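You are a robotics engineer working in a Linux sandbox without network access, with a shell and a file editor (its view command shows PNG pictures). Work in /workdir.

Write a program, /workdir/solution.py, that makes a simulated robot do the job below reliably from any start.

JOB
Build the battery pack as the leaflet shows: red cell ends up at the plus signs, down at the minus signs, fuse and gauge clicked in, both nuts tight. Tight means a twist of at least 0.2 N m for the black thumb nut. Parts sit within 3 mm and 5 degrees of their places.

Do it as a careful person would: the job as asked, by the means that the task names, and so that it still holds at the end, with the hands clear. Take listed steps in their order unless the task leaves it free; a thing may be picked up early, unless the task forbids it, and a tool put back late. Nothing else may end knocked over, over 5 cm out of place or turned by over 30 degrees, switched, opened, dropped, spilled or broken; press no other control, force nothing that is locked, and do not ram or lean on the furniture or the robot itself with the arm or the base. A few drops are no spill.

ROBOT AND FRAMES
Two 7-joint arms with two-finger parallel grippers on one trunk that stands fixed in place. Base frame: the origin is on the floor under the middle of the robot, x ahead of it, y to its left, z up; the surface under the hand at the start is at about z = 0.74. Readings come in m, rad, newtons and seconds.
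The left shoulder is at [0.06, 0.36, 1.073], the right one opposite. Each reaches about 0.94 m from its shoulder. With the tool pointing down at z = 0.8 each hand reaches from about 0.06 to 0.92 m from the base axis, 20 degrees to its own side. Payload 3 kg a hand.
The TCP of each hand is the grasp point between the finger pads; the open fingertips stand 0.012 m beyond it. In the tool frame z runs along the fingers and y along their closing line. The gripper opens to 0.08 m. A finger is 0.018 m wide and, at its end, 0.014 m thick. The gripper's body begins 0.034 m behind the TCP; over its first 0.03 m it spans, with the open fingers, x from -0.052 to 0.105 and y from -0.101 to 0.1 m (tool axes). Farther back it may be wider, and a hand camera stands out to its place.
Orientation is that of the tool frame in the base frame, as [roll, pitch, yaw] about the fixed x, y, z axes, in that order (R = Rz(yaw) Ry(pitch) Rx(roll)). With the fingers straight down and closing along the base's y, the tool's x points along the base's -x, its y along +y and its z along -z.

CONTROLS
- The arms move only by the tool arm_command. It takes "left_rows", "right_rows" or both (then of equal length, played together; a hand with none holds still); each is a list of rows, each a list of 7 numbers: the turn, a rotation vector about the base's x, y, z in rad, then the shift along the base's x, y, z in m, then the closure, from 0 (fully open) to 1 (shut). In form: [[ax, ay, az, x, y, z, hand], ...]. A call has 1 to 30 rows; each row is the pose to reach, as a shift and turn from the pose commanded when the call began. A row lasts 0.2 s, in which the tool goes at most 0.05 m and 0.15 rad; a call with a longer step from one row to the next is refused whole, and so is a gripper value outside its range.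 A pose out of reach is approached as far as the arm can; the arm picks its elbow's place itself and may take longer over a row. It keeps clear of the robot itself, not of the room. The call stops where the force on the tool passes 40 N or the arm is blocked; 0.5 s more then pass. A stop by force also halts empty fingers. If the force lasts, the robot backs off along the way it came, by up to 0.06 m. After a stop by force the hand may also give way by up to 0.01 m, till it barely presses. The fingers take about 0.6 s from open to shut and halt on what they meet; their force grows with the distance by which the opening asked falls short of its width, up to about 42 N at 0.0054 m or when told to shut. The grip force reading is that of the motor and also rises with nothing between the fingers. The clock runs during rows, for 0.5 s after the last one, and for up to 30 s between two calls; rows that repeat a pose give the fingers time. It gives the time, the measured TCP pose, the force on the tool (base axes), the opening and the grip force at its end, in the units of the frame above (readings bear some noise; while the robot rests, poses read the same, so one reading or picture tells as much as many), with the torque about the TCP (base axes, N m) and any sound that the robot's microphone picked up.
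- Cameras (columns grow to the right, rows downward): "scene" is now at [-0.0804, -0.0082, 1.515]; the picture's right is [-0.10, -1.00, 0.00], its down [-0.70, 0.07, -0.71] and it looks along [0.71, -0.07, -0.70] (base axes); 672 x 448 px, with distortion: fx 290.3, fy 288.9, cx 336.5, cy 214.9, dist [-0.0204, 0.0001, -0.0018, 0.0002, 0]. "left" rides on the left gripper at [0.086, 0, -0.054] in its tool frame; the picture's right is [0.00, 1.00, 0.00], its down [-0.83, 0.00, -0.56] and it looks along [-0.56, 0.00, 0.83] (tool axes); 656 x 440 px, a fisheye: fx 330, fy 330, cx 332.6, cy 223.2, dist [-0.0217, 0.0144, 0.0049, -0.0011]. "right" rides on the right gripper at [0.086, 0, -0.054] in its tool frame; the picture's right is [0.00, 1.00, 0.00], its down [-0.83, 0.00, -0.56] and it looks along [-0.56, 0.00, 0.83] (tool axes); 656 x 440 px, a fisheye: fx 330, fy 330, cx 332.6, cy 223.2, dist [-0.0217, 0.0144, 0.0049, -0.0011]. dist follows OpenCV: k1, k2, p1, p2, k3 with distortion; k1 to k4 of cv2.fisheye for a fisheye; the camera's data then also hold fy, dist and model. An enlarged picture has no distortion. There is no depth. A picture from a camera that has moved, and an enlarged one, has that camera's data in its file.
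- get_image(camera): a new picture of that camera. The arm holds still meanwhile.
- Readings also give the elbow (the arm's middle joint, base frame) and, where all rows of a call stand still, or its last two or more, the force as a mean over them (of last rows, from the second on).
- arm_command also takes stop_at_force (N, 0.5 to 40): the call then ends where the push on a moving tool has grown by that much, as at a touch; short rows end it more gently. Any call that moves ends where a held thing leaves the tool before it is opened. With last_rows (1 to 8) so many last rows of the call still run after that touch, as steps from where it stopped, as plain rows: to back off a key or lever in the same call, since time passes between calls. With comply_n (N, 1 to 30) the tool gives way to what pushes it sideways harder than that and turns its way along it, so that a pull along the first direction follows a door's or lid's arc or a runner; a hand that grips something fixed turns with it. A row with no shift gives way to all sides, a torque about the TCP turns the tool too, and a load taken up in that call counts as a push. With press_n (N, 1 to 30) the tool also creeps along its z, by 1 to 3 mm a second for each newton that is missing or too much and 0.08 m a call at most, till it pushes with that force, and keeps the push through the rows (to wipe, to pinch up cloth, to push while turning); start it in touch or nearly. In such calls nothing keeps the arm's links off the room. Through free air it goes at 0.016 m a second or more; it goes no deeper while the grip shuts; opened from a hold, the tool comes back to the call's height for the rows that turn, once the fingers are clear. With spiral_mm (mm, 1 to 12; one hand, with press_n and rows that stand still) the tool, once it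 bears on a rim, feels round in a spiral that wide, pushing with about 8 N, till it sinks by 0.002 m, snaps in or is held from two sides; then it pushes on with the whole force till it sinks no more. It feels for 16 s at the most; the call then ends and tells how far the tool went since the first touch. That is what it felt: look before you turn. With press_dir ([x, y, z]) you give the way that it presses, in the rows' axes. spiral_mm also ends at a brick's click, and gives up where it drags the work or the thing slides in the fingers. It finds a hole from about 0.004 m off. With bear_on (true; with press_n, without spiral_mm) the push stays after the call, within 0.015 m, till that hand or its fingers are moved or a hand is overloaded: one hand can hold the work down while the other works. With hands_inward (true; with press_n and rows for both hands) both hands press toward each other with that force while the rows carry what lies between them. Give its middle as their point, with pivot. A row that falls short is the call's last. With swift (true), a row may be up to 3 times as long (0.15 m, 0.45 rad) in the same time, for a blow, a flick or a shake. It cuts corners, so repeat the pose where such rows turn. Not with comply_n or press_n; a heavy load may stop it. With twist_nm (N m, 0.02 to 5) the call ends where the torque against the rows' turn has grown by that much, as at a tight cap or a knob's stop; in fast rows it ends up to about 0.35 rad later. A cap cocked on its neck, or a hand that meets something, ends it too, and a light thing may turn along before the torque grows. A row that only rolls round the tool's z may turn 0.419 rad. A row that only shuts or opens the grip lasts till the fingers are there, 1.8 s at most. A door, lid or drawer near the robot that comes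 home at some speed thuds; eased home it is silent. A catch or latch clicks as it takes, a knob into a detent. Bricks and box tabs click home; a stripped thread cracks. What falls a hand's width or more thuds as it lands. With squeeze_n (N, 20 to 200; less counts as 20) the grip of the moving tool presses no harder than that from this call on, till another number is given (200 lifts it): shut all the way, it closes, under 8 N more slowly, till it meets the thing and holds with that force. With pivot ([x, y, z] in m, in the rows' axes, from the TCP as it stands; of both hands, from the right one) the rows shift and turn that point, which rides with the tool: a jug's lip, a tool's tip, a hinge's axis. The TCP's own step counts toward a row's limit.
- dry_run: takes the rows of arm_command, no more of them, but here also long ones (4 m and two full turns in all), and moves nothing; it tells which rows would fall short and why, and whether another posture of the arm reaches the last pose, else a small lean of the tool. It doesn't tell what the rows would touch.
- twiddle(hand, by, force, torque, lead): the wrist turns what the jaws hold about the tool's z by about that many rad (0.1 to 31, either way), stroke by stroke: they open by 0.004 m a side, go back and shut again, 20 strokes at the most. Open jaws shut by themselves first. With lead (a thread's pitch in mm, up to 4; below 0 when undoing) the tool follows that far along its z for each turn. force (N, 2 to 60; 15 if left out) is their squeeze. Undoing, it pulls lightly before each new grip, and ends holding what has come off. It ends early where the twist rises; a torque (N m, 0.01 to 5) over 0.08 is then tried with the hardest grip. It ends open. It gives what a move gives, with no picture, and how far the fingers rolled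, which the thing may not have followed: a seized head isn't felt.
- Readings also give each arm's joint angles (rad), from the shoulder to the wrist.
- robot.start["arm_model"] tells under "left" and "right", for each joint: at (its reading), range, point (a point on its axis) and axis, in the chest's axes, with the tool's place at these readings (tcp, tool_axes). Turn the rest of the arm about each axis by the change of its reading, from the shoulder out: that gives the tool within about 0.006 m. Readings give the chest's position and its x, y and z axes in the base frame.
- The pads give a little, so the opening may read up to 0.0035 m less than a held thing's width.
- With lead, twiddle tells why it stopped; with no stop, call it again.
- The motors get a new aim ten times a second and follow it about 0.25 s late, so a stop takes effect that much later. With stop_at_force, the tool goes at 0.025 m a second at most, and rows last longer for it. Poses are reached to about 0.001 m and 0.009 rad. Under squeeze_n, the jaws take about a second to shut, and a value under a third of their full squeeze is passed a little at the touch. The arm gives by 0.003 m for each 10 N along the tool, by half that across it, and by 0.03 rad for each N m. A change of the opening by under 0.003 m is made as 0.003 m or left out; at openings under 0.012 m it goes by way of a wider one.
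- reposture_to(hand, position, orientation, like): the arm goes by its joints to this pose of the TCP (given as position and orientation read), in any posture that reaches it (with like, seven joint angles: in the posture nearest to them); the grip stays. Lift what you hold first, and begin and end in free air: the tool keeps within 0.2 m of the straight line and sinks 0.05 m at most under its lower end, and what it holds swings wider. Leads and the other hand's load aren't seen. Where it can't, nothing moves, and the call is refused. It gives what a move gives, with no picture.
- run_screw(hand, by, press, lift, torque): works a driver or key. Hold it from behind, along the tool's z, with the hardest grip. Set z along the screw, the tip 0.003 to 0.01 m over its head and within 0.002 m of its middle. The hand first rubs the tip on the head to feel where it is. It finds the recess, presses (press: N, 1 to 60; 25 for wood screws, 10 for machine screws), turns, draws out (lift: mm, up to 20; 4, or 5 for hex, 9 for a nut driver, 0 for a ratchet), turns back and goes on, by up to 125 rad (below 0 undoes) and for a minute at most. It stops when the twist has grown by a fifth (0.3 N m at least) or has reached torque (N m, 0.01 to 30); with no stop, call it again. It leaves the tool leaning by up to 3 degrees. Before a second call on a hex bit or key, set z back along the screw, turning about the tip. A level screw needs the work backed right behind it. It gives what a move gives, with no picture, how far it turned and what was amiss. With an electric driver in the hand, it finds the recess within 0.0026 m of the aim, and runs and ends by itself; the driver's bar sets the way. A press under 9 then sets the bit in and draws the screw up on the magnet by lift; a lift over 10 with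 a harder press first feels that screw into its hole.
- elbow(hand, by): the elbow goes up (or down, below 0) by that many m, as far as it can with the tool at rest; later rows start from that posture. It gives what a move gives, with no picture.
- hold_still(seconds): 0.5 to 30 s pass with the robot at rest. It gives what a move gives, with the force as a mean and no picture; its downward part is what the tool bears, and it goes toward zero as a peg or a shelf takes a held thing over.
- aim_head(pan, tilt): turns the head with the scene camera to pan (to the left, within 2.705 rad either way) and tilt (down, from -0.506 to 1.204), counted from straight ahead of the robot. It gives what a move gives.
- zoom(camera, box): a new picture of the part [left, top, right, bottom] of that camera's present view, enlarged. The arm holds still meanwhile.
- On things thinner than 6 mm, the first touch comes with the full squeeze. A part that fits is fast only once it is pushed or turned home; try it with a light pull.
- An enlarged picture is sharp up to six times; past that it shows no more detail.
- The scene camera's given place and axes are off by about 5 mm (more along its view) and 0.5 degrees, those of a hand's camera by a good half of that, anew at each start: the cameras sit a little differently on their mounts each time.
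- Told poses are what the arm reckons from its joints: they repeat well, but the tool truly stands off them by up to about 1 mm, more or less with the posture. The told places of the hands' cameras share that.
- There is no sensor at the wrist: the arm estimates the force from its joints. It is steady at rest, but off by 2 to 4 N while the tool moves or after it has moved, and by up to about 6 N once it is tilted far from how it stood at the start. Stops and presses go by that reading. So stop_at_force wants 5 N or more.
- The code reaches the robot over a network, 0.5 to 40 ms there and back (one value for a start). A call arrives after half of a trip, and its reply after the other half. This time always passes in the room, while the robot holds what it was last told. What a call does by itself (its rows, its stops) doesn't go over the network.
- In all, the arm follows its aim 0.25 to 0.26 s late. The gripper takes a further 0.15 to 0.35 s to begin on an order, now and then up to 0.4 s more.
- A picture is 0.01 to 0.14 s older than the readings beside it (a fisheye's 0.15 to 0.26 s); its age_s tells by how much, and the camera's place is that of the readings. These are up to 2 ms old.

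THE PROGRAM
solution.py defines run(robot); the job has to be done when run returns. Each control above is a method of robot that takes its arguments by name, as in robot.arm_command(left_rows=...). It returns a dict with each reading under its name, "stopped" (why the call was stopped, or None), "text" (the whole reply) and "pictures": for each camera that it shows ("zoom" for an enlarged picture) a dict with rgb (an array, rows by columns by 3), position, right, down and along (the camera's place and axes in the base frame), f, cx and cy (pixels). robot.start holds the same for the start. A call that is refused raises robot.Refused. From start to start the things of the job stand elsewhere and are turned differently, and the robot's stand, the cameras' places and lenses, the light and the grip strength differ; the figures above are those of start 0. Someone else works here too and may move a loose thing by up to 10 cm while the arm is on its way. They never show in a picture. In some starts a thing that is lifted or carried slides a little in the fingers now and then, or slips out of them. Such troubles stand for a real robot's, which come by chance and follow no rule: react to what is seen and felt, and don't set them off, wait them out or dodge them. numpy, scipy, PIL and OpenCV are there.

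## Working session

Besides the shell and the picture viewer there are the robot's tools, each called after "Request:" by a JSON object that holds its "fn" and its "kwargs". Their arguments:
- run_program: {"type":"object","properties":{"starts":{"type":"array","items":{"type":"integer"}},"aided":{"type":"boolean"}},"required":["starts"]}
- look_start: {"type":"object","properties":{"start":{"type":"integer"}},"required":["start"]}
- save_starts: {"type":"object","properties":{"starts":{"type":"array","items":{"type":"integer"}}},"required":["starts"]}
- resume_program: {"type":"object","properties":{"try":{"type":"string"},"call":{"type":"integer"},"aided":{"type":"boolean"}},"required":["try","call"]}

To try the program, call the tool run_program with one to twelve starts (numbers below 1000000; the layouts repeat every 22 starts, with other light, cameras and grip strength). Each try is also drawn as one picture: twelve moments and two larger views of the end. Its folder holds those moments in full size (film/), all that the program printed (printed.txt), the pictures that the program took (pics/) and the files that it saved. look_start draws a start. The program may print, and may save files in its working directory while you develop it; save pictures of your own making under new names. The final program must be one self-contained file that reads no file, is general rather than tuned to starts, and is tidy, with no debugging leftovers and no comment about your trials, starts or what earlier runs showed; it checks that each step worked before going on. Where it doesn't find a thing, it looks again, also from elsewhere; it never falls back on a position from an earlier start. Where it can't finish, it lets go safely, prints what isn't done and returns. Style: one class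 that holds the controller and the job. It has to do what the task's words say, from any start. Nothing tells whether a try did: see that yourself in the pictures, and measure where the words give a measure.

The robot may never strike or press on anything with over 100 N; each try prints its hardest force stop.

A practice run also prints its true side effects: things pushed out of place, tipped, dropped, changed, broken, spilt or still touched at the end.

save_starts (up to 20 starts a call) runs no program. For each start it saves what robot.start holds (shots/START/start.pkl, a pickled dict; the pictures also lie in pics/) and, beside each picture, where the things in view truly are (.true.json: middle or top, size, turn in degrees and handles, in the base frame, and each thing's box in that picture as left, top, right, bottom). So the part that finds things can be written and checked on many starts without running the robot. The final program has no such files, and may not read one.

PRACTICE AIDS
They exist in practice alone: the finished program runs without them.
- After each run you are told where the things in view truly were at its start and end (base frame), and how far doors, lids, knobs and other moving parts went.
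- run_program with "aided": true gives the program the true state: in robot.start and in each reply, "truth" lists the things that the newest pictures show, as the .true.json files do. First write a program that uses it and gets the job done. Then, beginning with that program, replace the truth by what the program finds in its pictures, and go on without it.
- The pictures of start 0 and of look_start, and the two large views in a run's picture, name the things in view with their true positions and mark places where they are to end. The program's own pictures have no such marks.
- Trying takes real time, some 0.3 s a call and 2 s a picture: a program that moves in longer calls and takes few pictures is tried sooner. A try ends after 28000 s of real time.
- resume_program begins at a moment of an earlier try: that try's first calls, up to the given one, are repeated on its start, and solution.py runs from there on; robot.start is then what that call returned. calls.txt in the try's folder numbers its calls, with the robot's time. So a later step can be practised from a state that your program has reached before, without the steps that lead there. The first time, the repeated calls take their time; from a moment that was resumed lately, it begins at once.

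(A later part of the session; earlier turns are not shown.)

```bash
cd /workdir && cat src/c_robot.py src/d_vision.py
```

```text
class PackBuilder:
    """Finds the kit with the hand cameras, plans grips round what stands in the way, and builds the pack."""

    SIDES = {"left": 1, "right": -1}
    OTHER = {"left": "right", "right": "left"}
    CORNER, CELLS = np.array([0.2, -0.95]), (1050, 1700)    # the relief's corner, and its cells of 1 mm

    def __init__(self, robot):
        self.robot, self.now = robot, robot.start
        self.models = make_models()
        self.kinds = make_kinds(self.models)
        self.finger = shape([(solid, ANY, None) for solid in FINGER])
        self.palm = shape([(solid, ANY, None) for solid in PALM[:1]], spacing=50)
        self.finger_skin = skin([solid * MM for solid in FINGER], 4.5 * MM)
        self.palm_skin = np.vstack([skin([solid * MM for solid in PALM[:4]], 10 * MM),
                                    skin([solid * MM for solid in PALM[4:]], 25 * MM)])
        for kind, facts in self.kinds.items():
            self.prepare(kind, facts)
        self.aim = {hand: self.tool(hand) for hand in self.SIDES}
        self.closure = dict.fromkeys(self.SIDES, 0.0)
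        self.lens = {hand: robot.start["pictures"][hand] for hand in self.SIDES}
        self.mount = {hand: inverse(self.tool(hand)) @ self.told_pose(self.lens[hand]) for hand in self.SIDES}
        self.skew = {hand: pose() for hand in self.SIDES}
        self.arrivals = dict.fromkeys(self.SIDES, 1)
        self.held = dict.fromkeys(self.SIDES)
        self.holder, self.scenery, self.parts, self.mat_colour = None, [], [], {}

    def sift(self, kind, grips, firm=0):
        """Keeps the grips in which the hand clears the part itself; all but the first few are weak ones."""
        frames, widths, costs = map(np.array, zip(*grips))
        points = carry(frames, self.palm_skin[self.palm_skin[:, 2] > -0.06])
        clear = (widths < 0.08 - PLAY) & np.all([(points @ planes[:, :3].T + planes[:, 3]).max(2).min(1) > 3 * MM
                                                 for planes in self.models[kind]["planes"][:2]], 0)
        return dict(frames=frames[clear], widths=widths[clear], costs=costs[clear], weak=np.flatnonzero(clear) >= firm)

    def prepare(self, kind, facts):
        """Notes a part's grips and measures."""
        model = self.models[kind]
        facts["grips"] = self.sift(kind, facts["firm"] + facts.get("weak", []), len(facts["firm"]))
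        facts.update({name: self.sift(kind, facts[name]) for name in ("rough", "touch") if name in facts})
        facts["spins"] = spun(np.arange(facts["turns"]) * 360 / facts["turns"])
        facts["skin"] = skin([corners[::1 + len(corners) // 24] for corners in model["corners"]], 10 * MM)
        facts["middle"] = (model["extent"].min(0) + model["extent"].max(0)) / 2
        facts["radius"] = np.linalg.norm(model["extent"] - facts["middle"], axis=1).max()

    # ------------------------------------------------------------ the robot

    def call(self, control, **arguments):
        reply = getattr(self.robot, control)(**arguments)
        if "left_position" in reply:
            self.now = reply
        return reply

    def tool(self, hand):
        return pose(self.now[hand + "_position"], Rotation.from_euler("xyz", self.now[hand + "_orientation"]).as_matrix())

    def opening(self, hand):
        return self.now[hand + "_width"]

    def force(self, hand):
        return np.array(self.now[hand + "_ft_force"])

    def shoulder(self, hand):
        return np.array([0.06, 0.36 * self.SIDES[hand], 1.073])

    def rows(self, hand, poses):
        start = self.aim[hand]
        return [[*map(float, turn_of(goal[:3, :3] @ start[:3, :3].T)), *map(float, goal[:3, 3] - start[:3, 3]),
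                 self.closure[hand]] for goal in poses]

    def play(self, hand, poses, **options):
        """Takes the tool through these poses, one a row; returns why it was stopped, or None."""
        poses = list(poses)
        while poses:
            turned = np.linalg.norm(turn_of(np.array(poses[:30])[:, :3, :3] @ self.aim[hand][:3, :3].T), axis=1)
            count = max(1, np.argmax(np.append(turned > 2.8, True)))
            reply = self.call("arm_command", **{hand + "_rows": self.rows(hand, poses[:count])}, **options)
            self.aim[hand], poses = poses[count - 1], poses[count:]
            miss = inverse(self.aim[hand]) @ self.tool(hand)
            give = (3 + np.linalg.norm(self.force(hand))) * MM
            if reply["stopped"] or "press_n" in options or np.linalg.norm(miss[:3, 3]) > give \
                    or np.linalg.norm(turn_of(miss)) > 0.04:
                self.aim[hand], self.arrivals[hand] = self.tool(hand), 0 if "press_n" in options else 2
            if reply["stopped"] and self.held[hand] and "left the tool" in reply["stopped"]:
                raise RuntimeError(f"the {self.held[hand][0]['kind']} slipped out of the fingers")
            if reply["stopped"]:
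                return reply["stopped"]
        return None

    def settle(self, hand):
        """In free air the readings scatter about the commanded pose, so their mean tells where that is."""
        self.arrivals[hand] += 1
        miss = inverse(self.aim[hand]) @ self.tool(hand)
        share = 1 / self.arrivals[hand]
        self.aim[hand] = self.aim[hand] @ pose(share * miss[:3, 3], turn(share * turn_of(miss)))

    def straight(self, start, goal, step=0.04):
        """The poses of a straight move."""
        shift, angle = goal[:3, 3] - start[:3, 3], turn_of(goal[:3, :3] @ start[:3, :3].T)
        count = int(max(np.linalg.norm(shift) / step, np.linalg.norm(angle) / 0.13)) + 1
        shares = np.arange(1, count + 1)[:, None] / count
        return list(pose(start[:3, 3] + shares * shift, turn(shares * angle) @ start[:3, :3]))

    def glide(self, hand, goal, step=0.04, rest=0, **options):
        return self.play(hand, self.straight(self.aim[hand], goal, step) + [goal] * rest, **options)

    def set_jaws(self, hand, opening):
        self.closure[hand] = float(np.clip(1 - opening / 0.08, 0, 1))
        self.play(hand, [self.aim[hand]])

    @staticmethod
    def told_pose(picture):
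        left, _, right = np.linalg.svd(np.array([picture["right"], picture["down"], picture["along"]]).T)
        return pose(picture["position"], left @ right)

    def eye(self, hand, tools):
        return tools @ self.mount[hand] @ self.skew[hand]

    def snap(self, hand, point, radius):
        """An undistorted picture of what lies within radius of point."""
        lens, local = self.lens[hand], carry(inverse(self.eye(hand, self.tool(hand))), point)
        size = np.array(lens["rgb"].shape[1::-1], float)
        centre = [lens["cx"], lens["cy"]] + lens["f"] * unit(local[:2]) * np.arccos(unit(local)[2])
        half = np.clip(lens["f"] * np.arctan(radius / np.linalg.norm(local)), 45, size[1] / 2 - 1)
        centre = np.clip(centre, half, size - half)
        picture = self.call("zoom", camera=hand, box=[*map(float, centre - half), *map(float, centre + half)])
        return self.view_of(hand, picture["pictures"]["zoom"])

    def view_of(self, hand, picture):
        told, tool = self.told_pose(picture), self.tool(hand)
        fingers = [(self.finger, tool @ side @ pose(Y * self.opening(hand) / 2)) for side in spun([0, 180])]
        return dict(hand=hand, told=told, pose=told @ self.skew[hand], tool=tool, f=picture["f"],
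                    centre=np.array([picture["cx"], picture["cy"]]), screens=fingers + [(self.palm, tool)],
                    log=np.log(picture["rgb"].astype(np.float32) + 12))

    # ------------------------------------------------------------ reach and clearance

    def strain(self, hand, tools, margin=6 * MM, most_roll=70):
        """How ill the arm takes each of these tool poses with its elbow up; infinite if it can't."""
        along = tools[:, :3, 2]
        flange = tools[:, :3, 3] - 0.207 * along - self.shoulder(hand)
        offset = 0 * along
        for _ in range(4):
            wrist = flange - 0.088 * offset
            span, outward = np.linalg.norm(wrist, axis=1), unit(wrist * [1, 1, 0])
            pitch = (np.arccos(np.clip((span ** 2 + 0.0476) / (0.7856 * span), -1, 1))
                     - np.arcsin(wrist[:, 2] / span) + 0.2116)
            forearm = outward * np.cos(pitch)[:, None] - np.outer(np.sin(pitch), Z)
            normal, hinge = np.cross(Z, outward), np.cross(forearm, along)
            bend = (hinge * normal).sum(1)
            hinge = unit(hinge * np.sign(bend)[:, None] + 0.15 * normal)
            offset = unit(np.cross(along, hinge))
        spare = 0.7194 - np.linalg.norm(flange - 0.088 * offset, axis=1)
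        roll = np.arccos(np.clip((hinge * normal).sum(1), -1, 1))
        twist = np.arctan2(-(offset * tools[:, :3, 1]).sum(1), -(offset * tools[:, :3, 0]).sum(1))
        twist = wrapped(twist + self.SIDES[hand] * 45 * DEG)
        roll, twist = roll / DEG, abs(twist) / DEG
        cost = (np.maximum(0, (22 * MM - spare) / (16 * MM)) ** 2 + np.minimum(0, (bend + 0.25) / 0.15) ** 2
                + (roll / 85) ** 2 + (roll / 65) ** 8 + 0.3 * (twist / 150) ** 4 + (twist / 152) ** 20)
        return np.where((spare > margin) & (bend > -0.48) & (roll < most_roll) & (twist < 152), cost, np.inf)

    def raise_relief(self, heights, model, place):
        """Raises the heights to the top of a model."""
        for corners in model["corners"]:
            corners = carry(place, corners)
            planes = np.unique(ConvexHull(corners).equations.round(5), axis=0)
            planes[:, 3] -= 0.5 * MM * np.linalg.norm(planes[:, :2], axis=1)
            low = np.clip((corners[:, :2].min(0) - self.CORNER) / MM - 1, 0, self.CELLS).astype(int)
            high = np.clip((corners[:, :2].max(0) - self.CORNER) / MM + 3, 0, self.CELLS).astype(int)
            x, y = (self.CORNER[k] + MM * np.arange(low[k], high[k]) for k in (0, 1))
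            top, bottom = np.full((len(x), len(y)), np.inf), np.full((len(x), len(y)), -np.inf)
            for a, b, c, d in planes:
                level = -(a * x[:, None] + b * y + d) / (c if abs(c) > 1e-6 else 1e-6)
                top, bottom = (top, np.maximum(bottom, level)) if c < -1e-6 else (np.minimum(top, level), bottom)
            patch = heights[low[0]:high[0], low[1]:high[1]]
            patch[:] = np.maximum(patch, np.where(top >= bottom, np.minimum(top, corners[:, 2].max()), 0))

    def relief(self, without=(), extra=()):
        """Maps of the height of all that stands on the table, widened by nothing, 1, 5 and 14 mm."""
        heights = self.ground.copy()
        for model, place in [self.item(part) for part in self.parts
                             if not any(part is other for other in without)] + list(extra):
            self.raise_relief(heights, model, place)
        return {reach: cv2.dilate(heights, cv2.getStructuringElement(cv2.MORPH_ELLIPSE, (2 * reach + 1,) * 2))
                for reach in (0, 1, 5, 14)}

    def height(self, heights, points):
        index = np.clip((points[..., :2] - self.CORNER) / MM + 0.5, 0, np.subtract(self.CELLS, 1)).astype(int)
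        return heights[index[..., 0], index[..., 1]]

    def gap(self, heights, frames, points):
        """For each frame, the least height of these points in it over a map."""
        world = carry(frames, points)
        return (world[..., 2] - self.height(heights, world)).min(-1)

    def finger_points(self, openings):
        one = self.finger_skin + np.multiply.outer(openings, Y / 2)[..., None, :]
        return np.concatenate([one, one * [1, -1, 1]], -2)

    def crowding(self, relief, tools, openings):
        """How near the hand comes to things at each of these poses; infinite if it touches them."""
        cost = np.zeros(len(tools))
        for chunk in np.array_split(np.arange(len(tools)), len(tools) // 500 + 1):
            for palm, reach, least, price in ((False, 1, 0.2, np.inf), (True, 5, 2, np.inf), (False, 5, 0, 0.7),
                                              (True, 14, 6, 0.5)):
                chunk = chunk[np.isfinite(cost[chunk])]
                points = self.palm_skin if palm else self.finger_points(openings[chunk])
                cost[chunk[self.gap(relief[reach], tools[chunk], points) < least * MM]] += price
        return cost

    # ------------------------------------------------------------ moving through the room

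    def route(self, hand, goal, relief, opening, start=None):
        """Poses that lead up from the start, over all that is in the way and down to the goal; None if none do."""
        start = self.aim[hand] if start is None else start
        points = np.vstack([self.finger_points(opening), self.palm_skin])
        if self.held[hand]:
            part, grip = self.held[hand]
            points = np.vstack([points, carry(inverse(grip), self.kinds[part["kind"]]["skin"])])
        swings, yaws = zip(*map(swing_and_yaw, (start, goal)))
        middles = [np.arctan2(*(end[:3, 3] - self.shoulder(hand))[1::-1]) - self.SIDES[hand] * 45 * DEG
                   for end in (start, goal)]
        yaws = [middle + wrapped(yaw - middle) for yaw, middle in zip(yaws, middles)]
        share = np.linspace(0, 1, 61)
        bump = np.minimum(1, 4 * np.minimum(share, 1 - share))
        near = np.linalg.norm(goal[:2, 3] - start[:2, 3]) < 0.05 and abs(yaws[1] - yaws[0]) < 0.5
        for most_roll, (pull, righting) in product((70, 90), (
                (0, 0), (0.04, 0), (0.09, 0), (0, 0.7), (0.09, 0.7), (0.16, 0), (0.16, 0.7), (0.25, 0.7))):
            places = start[:3, 3] + np.outer(share, goal[:3, 3] - start[:3, 3])
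            places += (pull * bump)[:, None] * unit((self.shoulder(hand) - places) * [1, 0.5, 0])
            swing = (swings[0] + np.outer(share, swings[1] - swings[0])) * (1 - righting * bump)[:, None]
            path = pose(places, attitude(swing, yaws[0] + share * (yaws[1] - yaws[0])))
            lift = 10 * MM - self.gap(relief[14], path, points)
            if not near:
                lift = np.maximum(lift, MAT_TOP + 0.075 - carry(path, points)[..., 2].min(1))
            path[:, 2, 3] = self.envelope(share, places[:, 2] + np.maximum(lift, 0))
            if path[:, 2, 3].max() < max(start[2, 3], goal[2, 3], 0.97) + 0.03 \
                    and np.isfinite(self.strain(hand, path[2:-2], 2 * MM, most_roll)).all():
                steps = np.maximum(np.linalg.norm(np.diff(path[:, :3, 3], axis=0), axis=1) / 0.042, np.linalg.norm(
                    turn_of(path[1:, :3, :3] @ path[:-1, :3, :3].transpose(0, 2, 1)), axis=1) / 0.13)
                length = np.append(0, np.cumsum(steps + 1e-6))
                marks = np.interp(np.linspace(0, length[-1], int(length[-1]) + 2)[1:], length, np.arange(61))
                index = np.minimum(marks.astype(int), 59)
                over = [nudged(path[k], (mark - k) * np.append(path[k + 1, :3, 3] - path[k, :3, 3], turn_of(
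                    path[k + 1, :3, :3] @ path[k, :3, :3].T))) for k, mark in zip(index, marks)]
                up = self.straight(start, path[0]) + [path[0]] if path[0, 2, 3] > start[2, 3] + MM else []
< truncated 57 characters >], goal) if path[-1, 2, 3] > goal[2, 3] + MM else []
                return up + over + down
        return None

    @staticmethod
    def envelope(share, heights):
        """The lowest arch that lies over all the heights."""
        hull = ConvexHull(np.stack([np.append(share, [0, 1]), np.append(heights, [0, 0])], 1))
        index = np.sort(hull.vertices[hull.vertices < len(share)])
        return np.interp(share, share[index], heights[index])

    def home(self, hand):
        limit = -1 if self.holder is None else round(self.holder[1, 3] - WALL + 0.15, 1)
        return pose((0.42, max(limit, 0.42 * self.SIDES[hand]), 1.03), DOWN)

    def swivel(self, hand):
        """How far the elbow has swung from its highest place, round the line from shoulder to wrist."""
        tool, upper = self.tool(hand), self.now[hand + "_elbow"] - self.shoulder(hand)
        line = unit(tool[:3, 3] - 0.207 * tool[:3, 2] - self.shoulder(hand))
        level = unit(np.cross(Z, line))
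        return abs(np.arctan2(upper @ level, upper @ np.cross(line, level)))

    def wound(self, hand):
        """How far the upper arm has rolled; left to grow, this turns the shoulder over and the elbow out."""
        return abs(self.now[hand + "_joint angles"][2])

    def retire(self, hand):
        """Takes a hand out of the way, and unwinds its arm there."""
        if np.linalg.norm(self.aim[hand] - self.home(hand)) > 0.05:
            self.travel(hand, self.home(hand))
        if self.wound(hand) > 0.7:
            self.call("reposture_to", hand=hand, position=list(self.now[hand + "_position"]),
                      orientation=list(self.now[hand + "_orientation"]), like=[0, -0.5, 0, 2.7, 0, 1, 0])
            self.aim[hand], self.arrivals[hand] = self.tool(hand), 1

    def follow(self, hand, poses):
        """Goes along a route in short stretches, and raises the elbow whenever it begins to stray sideways."""
        poses = poses + poses[-1:] * 2
        for stretch in np.array_split(poses, max(1, len(poses) // 4)):
            stop = self.play(hand, stretch)
            if stop:
                raise RuntimeError(f"the {hand} hand was stopped on its way: {stop}")
            if self.wound(hand) > 0.45 or self.swivel(hand) > 28 * DEG:
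                self.call("elbow", hand=hand, by=0.1)
                self.aim[hand], self.arrivals[hand] = self.tool(hand), 1
        if np.any(self.aim[hand] != poses[-1]):
            self.glide(hand, poses[-1], rest=2)

    def travel(self, hand, goal, opening=None):
        """Moves a hand, and what it holds, to a pose in free air; the other hand gets out of the way first."""
        if np.linalg.norm(goal - self.home(hand)) > 1e-6:
            self.retire(self.OTHER[hand])
            if self.wound(hand) > 1.15:
                self.retire(hand)
        relief = self.relief([self.held[hand][0]] if self.held[hand] else [])
        widest = max(self.opening(hand), opening or 0)
        poses = self.route(hand, goal, relief, widest)
        if poses is None:
            legs = [self.route(hand, self.home(hand), relief, widest),
                    self.route(hand, goal, relief, widest, self.home(hand))]
            if None in legs:
                raise RuntimeError(f"no way for the {hand} hand")
            poses = legs[0] + legs[1]
        if opening is not None:
            self.closure[hand] = float(np.clip(1 - opening / 0.08, 0, 1))
        self.follow(hand, poses)
        if np.linalg.norm(self.tool(hand)[:3, 3] - goal[:3, 3]) > 12 * MM:
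            raise RuntimeError(f"the {hand} hand fell short")
        self.settle(hand)

    def viewpoints(self, hand, point, distance, relief, flattest=32):
        """Tool poses from which the hand's camera looks at a point, with their costs."""
        yaw, pitch = (grid.ravel() for grid in np.meshgrid(np.arange(-180, 180, 15) * DEG,
                                                           np.arange(-24, flattest + 1, 8) * DEG))
        tools = pose(axes=turn(np.outer(yaw, Z)) @ turn(np.outer(-pitch, Y)) @ DOWN)
        eyes = self.eye(hand, tools)
        tools = shifted(tools, point - distance * unit(eyes[:, :3, 2] - 0.12 * eyes[:, :3, 1]) - eyes[:, :3, 3])
        cost = self.strain(hand, tools, 10 * MM)
        points = np.vstack([self.finger_points(0.08), self.palm_skin])
        lowest = carry(tools, points)[..., 2].min(1)
        cost[(self.gap(relief[14], tools, points) < 15 * MM) | (lowest < MAT_TOP + 0.075)] = np.inf
        turned = np.linalg.norm(turn_of(tools[:, :3, :3] @ self.aim[hand][:3, :3].T), axis=1)
        return tools, cost + 0.15 * turned

    def look_from(self, hand, point, radius, distance, sight):
        """A picture of a point, seen as nearly along sight as the arm allows; None if it can't be seen."""
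        tools, cost = self.viewpoints(hand, point, distance, self.relief())
        cost += 6 * np.linalg.norm(unit(point - self.eye(hand, tools)[:, :3, 3]) - unit(np.array(sight)), axis=1)
        if not np.isfinite(cost.min()):
            return None
        self.travel(hand, tools[cost.argmin()], 0.08)
        return self.snap(hand, point, radius)

    # ------------------------------------------------------------ fitting models to pictures

    @staticmethod
    def pixels(view, points):
        local = carry(inverse(view["pose"]), points)
        return local[..., :2] / np.maximum(local[..., 2:], 1e-3) * view["f"] + view["centre"]

    @staticmethod
    def crossings(planes, eye, points):
        """Where the rays from the eye (0) through the points (1) enter and leave a convex solid."""
        slope = (points - eye) @ planes[:, :3].T
        reach = -(planes[:, :3] @ eye + planes[:, 3] + 0.06 * MM) / np.where(abs(slope) < 1e-12, 1e-12, slope)
        return (np.where(slope <= -1e-12, reach, -np.inf).max(1),
                np.where(slope > -1e-12, reach, np.inf).min(1))

    def outline(self, model, place, view, others=(), least=0.0):
        """The model's edge samples that the view shows, with their pixels, normals and colour mixes.

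        Details narrower than least, or than a few pixels, are left out."""
        eye = carry(inverse(place), view["pose"][:3, 3])
        scale = view["f"] / np.linalg.norm(eye)
        sight = unit(eye - model["point"])
        one, two = (sight * model["face1"]).sum(1), (sight * model["face2"]).sum(1)
        on_rim = (one * two <= 0) & (model["rim"] >= 0)
        mix = np.where(on_rim, model["rim"], np.where(np.minimum(one, two) > 0.2, model["crease"], -1))
        index = np.flatnonzero((mix >= 0) & (model["girth"] > max(least, 3 / scale)))
        points, mix, shown = model["point"][index], mix[index], np.ones(len(index), bool)
        for planes in model["planes"]:
            enter, leave = self.crossings(planes, eye, points)
            shown &= (enter >= leave) | (enter >= 1) | (leave <= 0)
            mix[(enter < leave) & (enter >= 1) & on_rim[index]] = ANY
        world, own = carry(place, points), shown.copy()
        for other, where in [*others, *view["screens"]]:
            back = inverse(where)
            for planes in other["planes"]:
                enter, leave = self.crossings(planes, carry(back, view["pose"][:3, 3]), carry(back, world))
                shown &= (enter >= leave) | (enter >= 0.99) | (leave <= 0)
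        pixel = self.pixels(view, world)
        along = self.pixels(view, carry(place, points + MM * model["tangent"][index])) - pixel
        outward = self.pixels(view, carry(place, points + 0.1 * MM * unit(model["out"][index]))) - pixel
        normal = unit(along[:, ::-1] * [1, -1])
        normal *= np.sign((normal * outward).sum(1))[:, None]
        shown &= ((pixel > 3) & (pixel < np.array(view["log"].shape[1::-1]) - 4)).all(1)
        weight = model["weight"][index] * np.minimum(1, np.linalg.norm(along, axis=1) / (scale * MM)) ** 2
        return dict(point=points[shown], pixel=pixel[shown], normal=normal[shown], mix=mix[shown],
                    weight=weight[shown], scale=scale, seen=weight[shown].sum() / (weight[own].sum() + 1e-9))

    @staticmethod
    def seek_edges(view, line, reach):
        """Adds to each sample the three best edges within reach pixels along its normal."""
        steps = np.arange(-int(reach) - 3, int(reach) + 4)
        along = line["normal"][:, ::-1] * [1, -1]
        profile = 0
        for aside in (-1.5, 0, 1.5):
            at = ((line["pixel"] + aside * along)[:, None] + steps[:, None] * line["normal"][:, None])
            at = at.astype(np.float32)
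            profile = profile + cv2.remap(view["log"], at[..., 0], at[..., 1], cv2.INTER_LINEAR,
                                          borderMode=cv2.BORDER_REPLICATE) / 3
        fall = -ndimage.gaussian_filter1d(profile, 1.0, axis=1, order=1, mode="nearest")
        plain = np.linalg.norm(ndimage.gaussian_filter1d(np.exp(profile), 1.0, axis=1, order=1, mode="nearest"),
                               axis=2)
        strength = np.where((line["mix"] == ANY)[:, None], 0.6 * np.linalg.norm(fall, axis=2),
                            np.einsum("nsc,nc->ns", fall, MIXES[line["mix"]]))
        peak = np.zeros_like(strength)
        peak[:, 2:-2] = np.where((strength >= ndimage.maximum_filter1d(strength, 3, axis=1))
                                 & (strength > 0.02), strength, 0)[:, 2:-2]
        rows = np.arange(len(peak))[:, None]
        best = np.argsort(-peak, axis=1)[:, :3]
        value = peak[rows, best]
        best = np.clip(best, 2, len(steps) - 3)
        best += np.argmax([plain[rows, best + k] for k in (-1, 0, 1)], axis=0) - 1
        before, here, after = (plain[rows, best + k] for k in (-1, 0, 1))
        offset = np.clip(0.5 * (after - before) / np.maximum(2 * here - before - after, 1e-6), -1, 1)
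        line["found"] = np.where(value > 0.25 * value[:, :1], steps[best] + offset, np.inf)
        line["trust"] = np.minimum(1, value / 0.06)

    def adjust(self, scene, spread, reaches, start=None):
        """Finds the numbers for which the (model, place, view, others) of scene(numbers) match their pictures.

        spread tells how far each number may be from zero, reaches how far edges are sought in each round.
        Returns the numbers and the share of the expected edges that was found."""
        numbers = np.zeros(len(spread)) if start is None else np.array(start, float)
        share = 0.0
        for reach in reaches:
            lines = [self.outline(*sight, least=0.7 * reach) for sight in scene(numbers)]
            used = [k for k, line in enumerate(lines) if len(line["point"]) > 3]
            if not used:
                return numbers, 0.0
            for k, sight in enumerate(scene(numbers)):
                if k in used:
                    self.seek_edges(sight[2], lines[k], max(2.5, max(reach, 0.35 * MM) * lines[k]["scale"]))
            found, trust, weight = (np.concatenate([lines[k][name] for k in used])
                                    for name in ("found", "trust", "weight"))
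            scale = np.concatenate([np.full(len(lines[k]["point"]), lines[k]["scale"]) for k in used])

            def offsets(values):
                sights = scene(values)
                return np.concatenate([((self.pixels(sights[k][2], carry(sights[k][1], lines[k]["point"]))
                                         - lines[k]["pixel"]) * lines[k]["normal"]).sum(1) for k in used])

            origin = numbers
            slopes = np.stack([offsets(origin + 1e-5 * axis) / 1e-5 for axis in np.eye(len(spread))], 1)
            rows = np.arange(len(found))
            for tightness in (1.2, 1.0, 0.8, 0.6, 0.5):
                limit = np.maximum(1.6, tightness * reach * scale)
                misses = np.clip(found - (slopes @ (numbers - origin))[:, None], -1e3, 1e3)
                votes = trust * np.maximum(0, 1 - (misses / limit[:, None]) ** 2) ** 2
                choice = votes.argmax(1)
                miss, vote = misses[rows, choice], votes[rows, choice]
                weighted = slopes.T * (vote * weight / (0.6 * limit) ** 2)
                numbers = numbers + np.linalg.solve(weighted @ slopes + np.diag(1 / np.square(spread)),
                                                    weighted @ miss - numbers / np.square(spread))
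            votes = trust * np.maximum(0, 1 - (misses / np.maximum(limit, 0.35 * MM * scale)[:, None]) ** 2) ** 2
            share = votes.max(1) @ weight / weight.sum()
        return numbers, share

    def fit(self, model, place, views, others=(), spread=(8, 8, 2, 3, 3, 10), reach=3, about=None, finest=0.3):
        """Refines a model's place from pictures; spread is in mm and degrees, reach in mm.

        Returns the place with the share of the model's edges that was found."""
        reaches = [r * MM for r in (6, 4, 3, 2, 1.4, 1, 0.6, 0.4, 0.3) if finest <= r <= reach]
        change, share = self.adjust(
            lambda values: [(model, nudged(place, values, about), view, others) for view in views],
            spreads(spread), reaches)
        return nudged(place, change, about), share

    def search(self, model, rest, view, spots, yaws, blur, others=()):
        """Scores a model at each spot by the picture's edges; returns the scores and the best place at each."""
        scale = view["f"] / np.linalg.norm(spots.mean(0) - view["pose"][:3, 3])
        sigma = max(0.8, blur * scale)
        smooth = cv2.GaussianBlur(view["log"], (0, 0), sigma)
        slopes = np.stack([cv2.Sobel(smooth, cv2.CV_32F, *axis) for axis in ((1, 0), (0, 1))], 2) * sigma / 8
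        size = np.array(smooth.shape[1::-1])
        scores, places = np.zeros(len(spots)), pose(spots)
        tiles = np.unique((spots[:, :2] - spots[:, :2].min(0)) // 0.07, axis=0, return_inverse=True)[1].ravel()
        for tile in range(tiles.max() + 1):
            index = np.flatnonzero(tiles == tile)
            middle = spots[index].mean(0)
            for turned in spun(yaws) @ rest:
                line = self.outline(model, shifted(turned, middle), view, others, 2 * blur)
                if line["weight"].sum() < 6:
                    continue
                total = np.cumsum(line["weight"])
                some = np.searchsorted(total, np.linspace(0, total[-1], 91)[:-1] + 1e-6)
                pixel = self.pixels(view, spots[index, None] + carry(turned, line["point"][some]))
                column, row = np.clip(pixel + 0.5, 0, size - 1).astype(int).transpose(2, 0, 1)
                fall = -np.einsum("snkc,nk->snc", slopes[row, column], line["normal"][some])
                strength = np.where(line["mix"][some] == ANY, 0.4 * np.linalg.norm(fall, axis=2),
                                    np.einsum("snc,nc->sn", fall, MIXES[line["mix"][some]]))
                score = np.tanh(strength / 0.12).mean(1)
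                better = score > scores[index]
                scores[index[better]] = score[better]
                places[index[better], :3, :3] = turned[:3, :3]
        return scores, places
```

```bash
cd /workdir && cat src/e_survey.py
```

```text
    # ------------------------------------------------------------ finding the kit

    def spot(self, x, y, z=0.0):
        """A frame at this place, given in mm in the holder's frame."""
        return self.holder @ pose(np.multiply((x, y, z), MM))

    def lay_out(self):
        """Sets the things that stay in place by the holder's place, and maps their heights."""
        self.scenery = [(self.models["rails"], self.holder), (self.models["stand"], self.spot(*FUSE_STAND))]
        self.scenery += [(self.models["foam"], self.spot(*at)) for at in FOAMS]
        self.floor = np.full(self.CELLS, self.holder[2, 3] - 8 * MM, np.float32)
        self.raise_relief(self.floor, self.models["mat"], self.holder)
        self.ground = self.floor.copy()
        self.ground[:, :max(0, int((self.holder[1, 3] - WALL - self.CORNER[1]) / MM))] = 2
        for model, place in self.scenery + [self.leaflet]:
            self.raise_relief(self.ground, model, place)

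    def the(self, kind):
        for part in self.parts:
            if part["kind"] == kind:
                return part
        raise RuntimeError(f"the {kind} is lost")

    def item(self, part):
        return self.models[part["kind"]], part["place"]

    def find_holder(self):
        self.ground = np.full(self.CELLS, MAT_TOP + 0.12, np.float32)
        model = self.models["holder"]
        for hand, x, y in (("right", 0.75, -0.05), ("left", 0.75, 0.15), ("right", 0.75, -0.3), ("right", 0.55, 0)):
            self.travel(hand, pose((x - 0.19, y, 1.05), DOWN), 0.08)
            view = self.snap(hand, np.array([x, y, MAT_TOP]), 0.3)
            grid = np.mgrid[x - 0.18:x + 0.18:0.003, y - 0.24:y + 0.24:0.003, MAT_TOP:1].reshape(3, -1).T
            scores, places = self.search(model, pose(), view, grid, [-90], 2 * MM)
            place, share = self.fit(model, places[scores.argmax()], [view], spread=(8, 8, 5, 0.5, 0.5, 5), reach=6)
            if share > 0.55:
                self.holder, self.parts = place, [dict(kind="holder", place=place, built=True, failed=[])]
                self.leaflet = (shape([(np.vstack([oblong(600, 200, 0, (0, 250)), oblong(600, 150, 320, (0, 275))]),
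                                        ANY, None)], spacing=50), shifted(place, -8 * MM * Z))
                return self.lay_out()
        raise RuntimeError("the holder was not found")

    def calibrate(self, hand):
        """Finds how the hand's camera truly sits, from pictures of the holder all round."""
        model, centre, seen = self.models["holder"], pose(0.05 * Z), []
        for sight in [(1, 0, -0.8), (0.3, 1, -1), (0, 0, -1), (0.3, -1, -1)][::-self.SIDES[hand]]:
            view = self.look_from(hand, self.spot(0, 0, 45)[:3, 3], 0.1, 0.24, sight)
            if view:
                place, _ = self.fit(model, self.holder, [view], spread=(8, 8, 8, 1, 1, 2), reach=6)
                place, share = self.fit(model, place, [view], spread=(4, 4, 4, 1, 1, 1), reach=4)
                if share > 0.6:
                    seen.append((view["told"], inverse(view["pose"]) @ place @ centre))
        if len(seen) < 2:
            raise RuntimeError(f"the {hand} camera does not show the holder")
        square = shifted(spun(-90), (*self.holder[:2, 3], MAT_TOP))

        def misses(values):
            back, skew = inverse(nudged(square, values[:6]) @ centre), nudged(pose(), values[6:])
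            errors = [back @ told @ skew @ found for told, found in seen]
            return np.concatenate([np.append(error[:3, 3] / (0.3 * MM), turn_of(error) / (0.1 * DEG)) for error in errors]
                                  + [values / spreads((10, 10, 0.5, 0.05, 0.05, 0.1, 2.5, 2.5, 2.5, 0.3, 0.3, 0.3))])

        values = least_squares(misses, np.zeros(12), loss="soft_l1", f_scale=2, x_scale=MM).x
        self.holder, self.skew[hand] = nudged(square, values[:6]), nudged(pose(), values[6:])
        self.the("holder")["place"] = self.holder
        self.lay_out()

    def find_leaflet(self, views):
        """Finds the card that stands behind the mat, so that the hands can keep off it."""
        model, best = self.models["leaflet"], 0.5
        spots = carry(self.holder, np.mgrid[-150:150:4, 140:260:4, -6:-5].reshape(3, -1).T * MM)
        for view in views:
            scores, places = self.search(model, spun(-90), view, spots, np.arange(-14, 15, 2), 3 * MM)
            place, share = self.fit(model, places[scores.argmax()], views, spread=(8, 8, 1, 1, 1, 3), reach=6)
            if share > best:
                best, self.leaflet = share, (model, place)
        self.lay_out()

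    def colour_at(self, view, points):
        pixel = self.pixels(view, points).reshape(-1, 1, 2).astype(np.float32)
        return cv2.remap(view["log"], pixel, None, cv2.INTER_LINEAR, borderValue=(np.nan,) * 3).reshape(-1, 3)

    def tinted(self, view, colour):
        """The picture's pixels that have a colour (mix, least value, share), judged against the mat's."""
        colours = self.colour_at(view, carry(self.holder, np.mgrid[-370:370:6, -180:130:6, 0:1].reshape(3, -1).T * MM))
        colours = colours[np.isfinite(colours[:, 0])]
        if len(colours) > 1000 or view["hand"] not in self.mat_colour:
            self.mat_colour[view["hand"]] = np.median(colours, 0)
        return np.float32((view["log"] - self.mat_colour[view["hand"]]) @ np.float32(colour[0]) > colour[1])

    def footprint(self, view, items):
        """The picture's pixels that these (model, place) cover."""
        mask = np.zeros(view["log"].shape[:2], np.uint8)
        for model, place in items:
            for corners in model["corners"]:
                points = carry(place, corners)
                if carry(inverse(view["pose"]), points)[:, 2].min() > 0.01:
                    cv2.fillConvexPoly(mask, cv2.convexHull(self.pixels(view, points).round().astype(np.int32)), 1)
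        return mask

    def around(self, point, but=None, reach=0.17):
        """The (model, place) of the things near a point."""
        items = self.scenery + [self.item(part) for part in self.parts if part is not but]
        return [item for item in items if np.linalg.norm(item[1][:2, 3] - point[:2]) < reach]

    def field(self, view, step):
        """A grid of points on the mat and the table below a camera."""
        eye = view["pose"][:3, 3]
        grid = np.mgrid[eye[0] - 0.4:eye[0] + 0.4:step, eye[1] - 0.4:eye[1] + 0.4:step, 0:1].reshape(3, -1).T
        grid[:, 2] = self.height(self.floor, grid)
        return grid[(carry(inverse(self.holder), grid)[:, 1] > -0.23) & (self.height(self.ground, grid) < MAT_TOP + 0.03)]

    def guesses(self, kind, view, but=None):
        """Places at which a picture may show a part of this kind."""
        model, facts, guesses = self.models[kind], self.kinds[kind], []
        known = [self.item(part) for part in self.parts if part is not but]
        colour = facts["colours"][0]
        fixed = [self.leaflet] + self.scenery * (kind != "cell")
        mask = self.tinted(view, colour) * (1 - self.footprint(view, view["screens"] + known + fixed))
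        step = 4 * MM if facts["radius"] > 0.05 else 2 * MM
        eye, grid = view["pose"][:3, 3], self.field(view, step)
        for rest in facts["rests"]:
            if kind == "cell":
                guesses += [self.spot(*at, 32.5) @ rest for at in FOAMS]
            extent = carry(rest, model["extent"])
            spots, width = grid - extent[:, 2].min() * Z, np.ptp(extent, axis=0)[:2].min()
            dense = cv2.blur(mask, (int(width * view["f"] / (eye[2] - MAT_TOP)) + 1,) * 2)
            pixel = self.pixels(view, spots + carry(rest, facts["middle"])[2] * Z)
            spots = spots[ndimage.map_coordinates(dense, pixel.T[::-1], order=0) > colour[2]]
            if not len(spots):
                continue
            arc = 360 / facts["turns"] if abs(rest[2, 2]) > 0.5 else 360
            yaws = [0] if arc < 20 else np.arange(0, arc, min(12, 1.5 * step / facts["radius"] / DEG))
            scores, places = self.search(model, rest, view, spots, yaws, 0.6 * step, known)
            for _ in range(facts["count"] + 2):
                if scores.max() < 0.25:
                    break
                place = places[scores.argmax()]
                guesses.append(place)
                if kind in ("hood", "board"):
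                    guesses.append(place @ spun(180))
                scores[np.linalg.norm(spots - place[:3, 3], axis=1) < 0.6 * width] = 0
        return [guess for guess in guesses if abs(self.pixels(view, guess[:3, 3]) / mask.shape[::-1] - 0.5).max() < 0.55]

    def stain(self, kind, view, but=None):
        """The pixels of a part's colour that no known thing of a like colour accounts for."""
        facts = self.kinds[kind]
        alike = [(model, place) for model, place in self.around(view["pose"][:3, 3], but, 0.6) + [self.leaflet]
                 if any(model is self.models[name] for name in facts["like"])]
        known = cv2.dilate(self.footprint(view, view["screens"] + alike), np.ones((7, 7)))
        return self.tinted(view, facts["colours"][0]) * (1 - known)

    def blot(self, kind, view):
        """The place over which a picture shows most of a part's stain; None if there is too little."""
        facts, spots = self.kinds[kind], self.field(view, 3 * MM)
        spots[:, 2] = self.height(self.relief()[5], spots) + 0.008
        width = girth(self.models[kind]["extent"] / MM) * view["f"] / (view["pose"][2, 3] - MAT_TOP)
        dense = cv2.blur(self.stain(kind, view), (int(width) + 1,) * 2)
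        shares = ndimage.map_coordinates(dense, self.pixels(view, spots).T[::-1], order=0)
        return pose(spots[(shares + 2 * spots[:, 2]).argmax()] - facts["middle"]) if shares.max(initial=0) > 0.4 else None

    def tumbles(self, kind, point, views, but=None):
        """Places near a point at which these pictures may show a part that has fallen and lies any way round."""
        facts, heights, random = self.kinds[kind], self.relief([but])[0], np.random.default_rng(0)
        points = facts["skin"][random.permutation(len(facts["skin"]))[:60]] - facts["middle"]
        stains = []
        for view in views:
            pixel = view["f"] * MM / np.linalg.norm(point - view["pose"][:3, 3])
            stain = self.stain(kind, view, but)
            stains.append(sum(cv2.GaussianBlur(stain, (0, 0), blur * pixel) for blur in (1.5, 5)) / 2)
        reach = facts["radius"] + 0.02
        places = pose(point + random.uniform(-reach, reach, (6000, 3)), Rotation.random(6000, random).as_matrix())
        places[::2, :3, :3] = (spun(random.uniform(0, 360, 3000)) @ FACES[random.integers(6, size=3000)])[:, :3, :3]
        for scatter in (1, 0.6, 0.4, 0.25, 0.15, 0.1):
            places[:, 2, 3] -= self.gap(heights, places, points) * np.where(scatter > 0.5, 1, 0.5)
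            world = carry(places, 0.85 * points)
            scores = np.mean([ndimage.map_coordinates(stain, self.pixels(view, world).T[::-1], order=0)
                              for stain, view in zip(stains, views)], (0, 1)) - 2 * places[:, 2, 3]
            best = places[np.argsort(-scores)[:60]]
            places = np.repeat(best, 30, 0)
            places = pose(places[:, :3, 3] + random.normal(0, scatter * reach / 5, (1800, 3)),
                          turn(random.normal(0, scatter * 0.3, (1800, 3))) @ places[:, :3, :3])
            places[::30] = best
        halves = [pose(), *pose(axes=turn(np.pi * np.eye(3)))]
        return [place @ half @ pose(-facts["middle"]) for place in best[[0, 20]] for half in halves]

    def settled(self, kind, place):
        """The place of a part that seems to lie flat on the mat or the table, set exactly so."""
        facts, corners = self.kinds[kind], self.models[kind]["extent"]
        floor = self.height(self.ground, carry(place, facts["skin"])).max()
        if kind == "cell" and abs(place[2, 2]) < 0.99:
            place = place @ spun(np.arctan2(place[2, 1], place[2, 0]) / DEG)
        up = np.round(place[2, :3])
        level = nudged(place, np.append(0 * X, np.cross(place[:3, :3] @ unit(up), Z)), pose(self.middle(kind, place)))
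        level = shifted(level, (floor - carry(level, corners)[:, 2].min()) * Z)
        return level if abs(carry(level, corners) - carry(place, corners))[:, 2].max() < 2.5 * MM else place

    def examine(self, kind, place, views, but=None, reach=4, coloured=True, freely=False):
        """Fits a part that is at rest to the pictures; returns its place and how well it matches."""
        model, facts = self.models[kind], self.kinds[kind]
        others = self.around(place[:3, 3], but)
        rise, tilt = (3, 6) if freely or facts["radius"] > 0.05 or len(views) > 1 else (0.05, 0.05)
        yaw = 0.01 if kind == "cell" and abs(place[2, 2]) > 0.9 else 8
        place, share = self.fit(model, place, views, others, (6, 6, rise, tilt, tilt, yaw), reach,
                                finest=0.6 if kind == "nut" else 0.3)
        top = carry(place, model["extent"])[:, 2].max()
        taller = [(other, where) for other, where in others if carry(where, other["extent"])[:, 2].max() > top]
        inside = [self.footprint(view, [(model, place)]) * (1 - self.footprint(view, taller + view["screens"]))
                  for view in views]
        fill = min(sum((self.tinted(view, colour) * mask).sum() for view, mask in zip(views, inside)) / colour[2]
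                   for colour in facts["colours"]) / (1 + sum(mask.sum() for mask in inside))
        seen = max(self.outline(model, place, view, others)["seen"] for view in views)
        if seen < 0.3 or kind == "cell" and not self.right_way_round(place, views[0]):
            return place, 0.0
        return place, share * min(1, fill if coloured else 1) * min(1, 0.5 + 0.7 * seen)

    def right_way_round(self, place, view):
        """Whether the end of a cell that faces the camera is red just if it should be."""
        end = np.sign(carry(inverse(place), view["pose"][:3, 3])[2])
        colours = self.colour_at(view, carry(place, circle(11.4, 32.2 * end) * MM))
        return abs(place[2, 2]) < 0.9 or (np.median(colours @ MIXES[RED]) > 0.25) == (end > 0)

    def clashes(self, kind, place, but=None):
        """Whether a part at this place would lie inside another thing."""
        points = carry(place, np.vstack([self.kinds[kind]["skin"], self.kinds[kind]["middle"]]))
        for model, where in self.around(place[:3, 3], but):
            local = carry(inverse(where), points)
            if model is not self.models["foam"] and any(
                    ((local @ planes[:, :3].T + planes[:, 3]).max(1) < -3 * MM).any() for planes in model["planes"]):
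                return True
        return any(part["kind"] == kind and np.linalg.norm(part["place"][:3, 3] - place[:3, 3]) < 0.015
                   for part in self.parts if part is not but)

    def missing(self):
        return [kind for kind, facts in self.kinds.items()
                if sum(part["kind"] == kind for part in self.parts) < facts["count"]]

    def middle(self, kind, place):
        return carry(place, self.kinds[kind]["middle"])

    def look(self, point, radius, distance, sight):
        """A picture of a point by the hand on its side, or else by the other."""
        for hand in sorted(self.SIDES, key=lambda hand: -self.SIDES[hand] * point[1]):
            view = None if self.held[hand] else self.look_from(hand, point, radius, distance, sight)
            if view:
                return view
        return None

    def study(self, kind, place, but=None):
        """Looks closely from two sides; returns how the part lies there and how well that matches."""
        facts, middle = self.kinds[kind], self.middle(kind, place)
        views = [self.look(middle, facts["radius"] + 0.02, 0.2, (0.45, side, -1)) for side in (0.55, -0.55)]
        views = [view for view in views if view]
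        if not views:
            return place, 0.0
        guesses = [place] + [guess for view in views for guess in self.guesses(kind, view, but)]
        guesses = [guess for guess in guesses if not self.clashes(kind, guess, but)]
        best = max([(place, 0.0)] + [self.examine(kind, guess, views, but) for guess in guesses],
                   key=lambda finding: finding[1])
        if best[1] < 0.55:
            fallen = [self.examine(kind, guess, views, but, 6) for guess in self.tumbles(kind, middle, views, but)]
            best = max([best] + [(where, 0.9 * match) for where, match in fallen], key=lambda finding: finding[1])
        if kind == "gauge":
            body = best[0] @ pose(6.5 * MM * Z)
            guesses = [nudged(best[0], np.append(0 * X, X * roll * DEG), body) @ half
                       for roll in (0, 90, 180, 270) for half in spun([0, 180])]
            best = max([best] + [self.examine(kind, guess, views, but, 2) for guess in guesses],
                       key=lambda finding: finding[1])
        return best

    def scan(self, views):
        """Adds the missing parts that these pictures show; small and doubtful ones get a closer look."""
        findings = {kind: [] for kind in self.missing()}
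        for kind, found in findings.items():
            for view in sorted(views, key=lambda view: -self.tinted(view, self.kinds[kind]["colours"][0]).sum()):
                if kind in self.missing():
                    reach = 6 if self.kinds[kind]["radius"] > 0.05 else 3
                    found += [self.examine(kind, guess, [view], reach=reach) for guess in self.guesses(kind, view)]
                    found.sort(key=lambda finding: -finding[1])
                    self.admit(kind, found, 0.8)
            self.admit(kind, found, 0.57)
        for kind, found in findings.items():
            tried = []
            for place, match in found:
                middle = self.middle(kind, place)
                if match > 0.2 and len(tried) < 3 and kind in self.missing() and not self.clashes(kind, place) \
                        and all(np.linalg.norm(middle - other) > 0.02 for other in tried):
                    tried.append(middle)
                    self.admit(kind, [self.study(kind, place)], 0.45, studied=True)

    def admit(self, kind, findings, least, studied=False):
        for place, match in findings if studied or kind not in ("fuse", "gauge") else []:
            if match > least and kind in self.missing() and not self.clashes(kind, place):
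                self.parts.append(dict(kind=kind, place=self.settled(kind, place), built=False, failed=[]))

    def survey(self):
        self.find_holder()
        views = []
        for hand, columns in (("right", (120, 380)), ("left", (-100, -310))):
            self.calibrate(hand)
            for column, y in ((0, 80), (1, 80), (1, -95), (0, -95)):
                views.append(self.look_from(hand, self.spot(columns[column], y, 10)[:3, 3], 0.18, 0.32, (0.3, 0, -1)))
        self.find_leaflet([view for view in views[::4] if view])
        self.scan([view for view in views if view])
        self.seek(self.holder[:3, 3])

    def seek(self, point):
        """Looks for what is missing from ever other places, beginning over this point."""
        stations = [self.spot(x, y)[:3, 3] for x in range(-420, 500, 180) for y in (110, -30, -170)]
        stations.sort(key=lambda station: np.linalg.norm(station - point))
        looks = [(point, (0.3, side, -1)) for side in (0, 0.6, -0.6)]
        for point, sight in looks + [(station, (0.1, side, -1)) for side in (0, 0.5) for station in stations]:
            view = self.missing() and self.look(point, 0.15, 0.28, sight)
            if view:
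                self.scan([view])
                for kind in self.missing():
                    place = self.blot(kind, view)
                    if place is not None:
                        self.admit(kind, [self.study(kind, place)], 0.45, studied=True)
```

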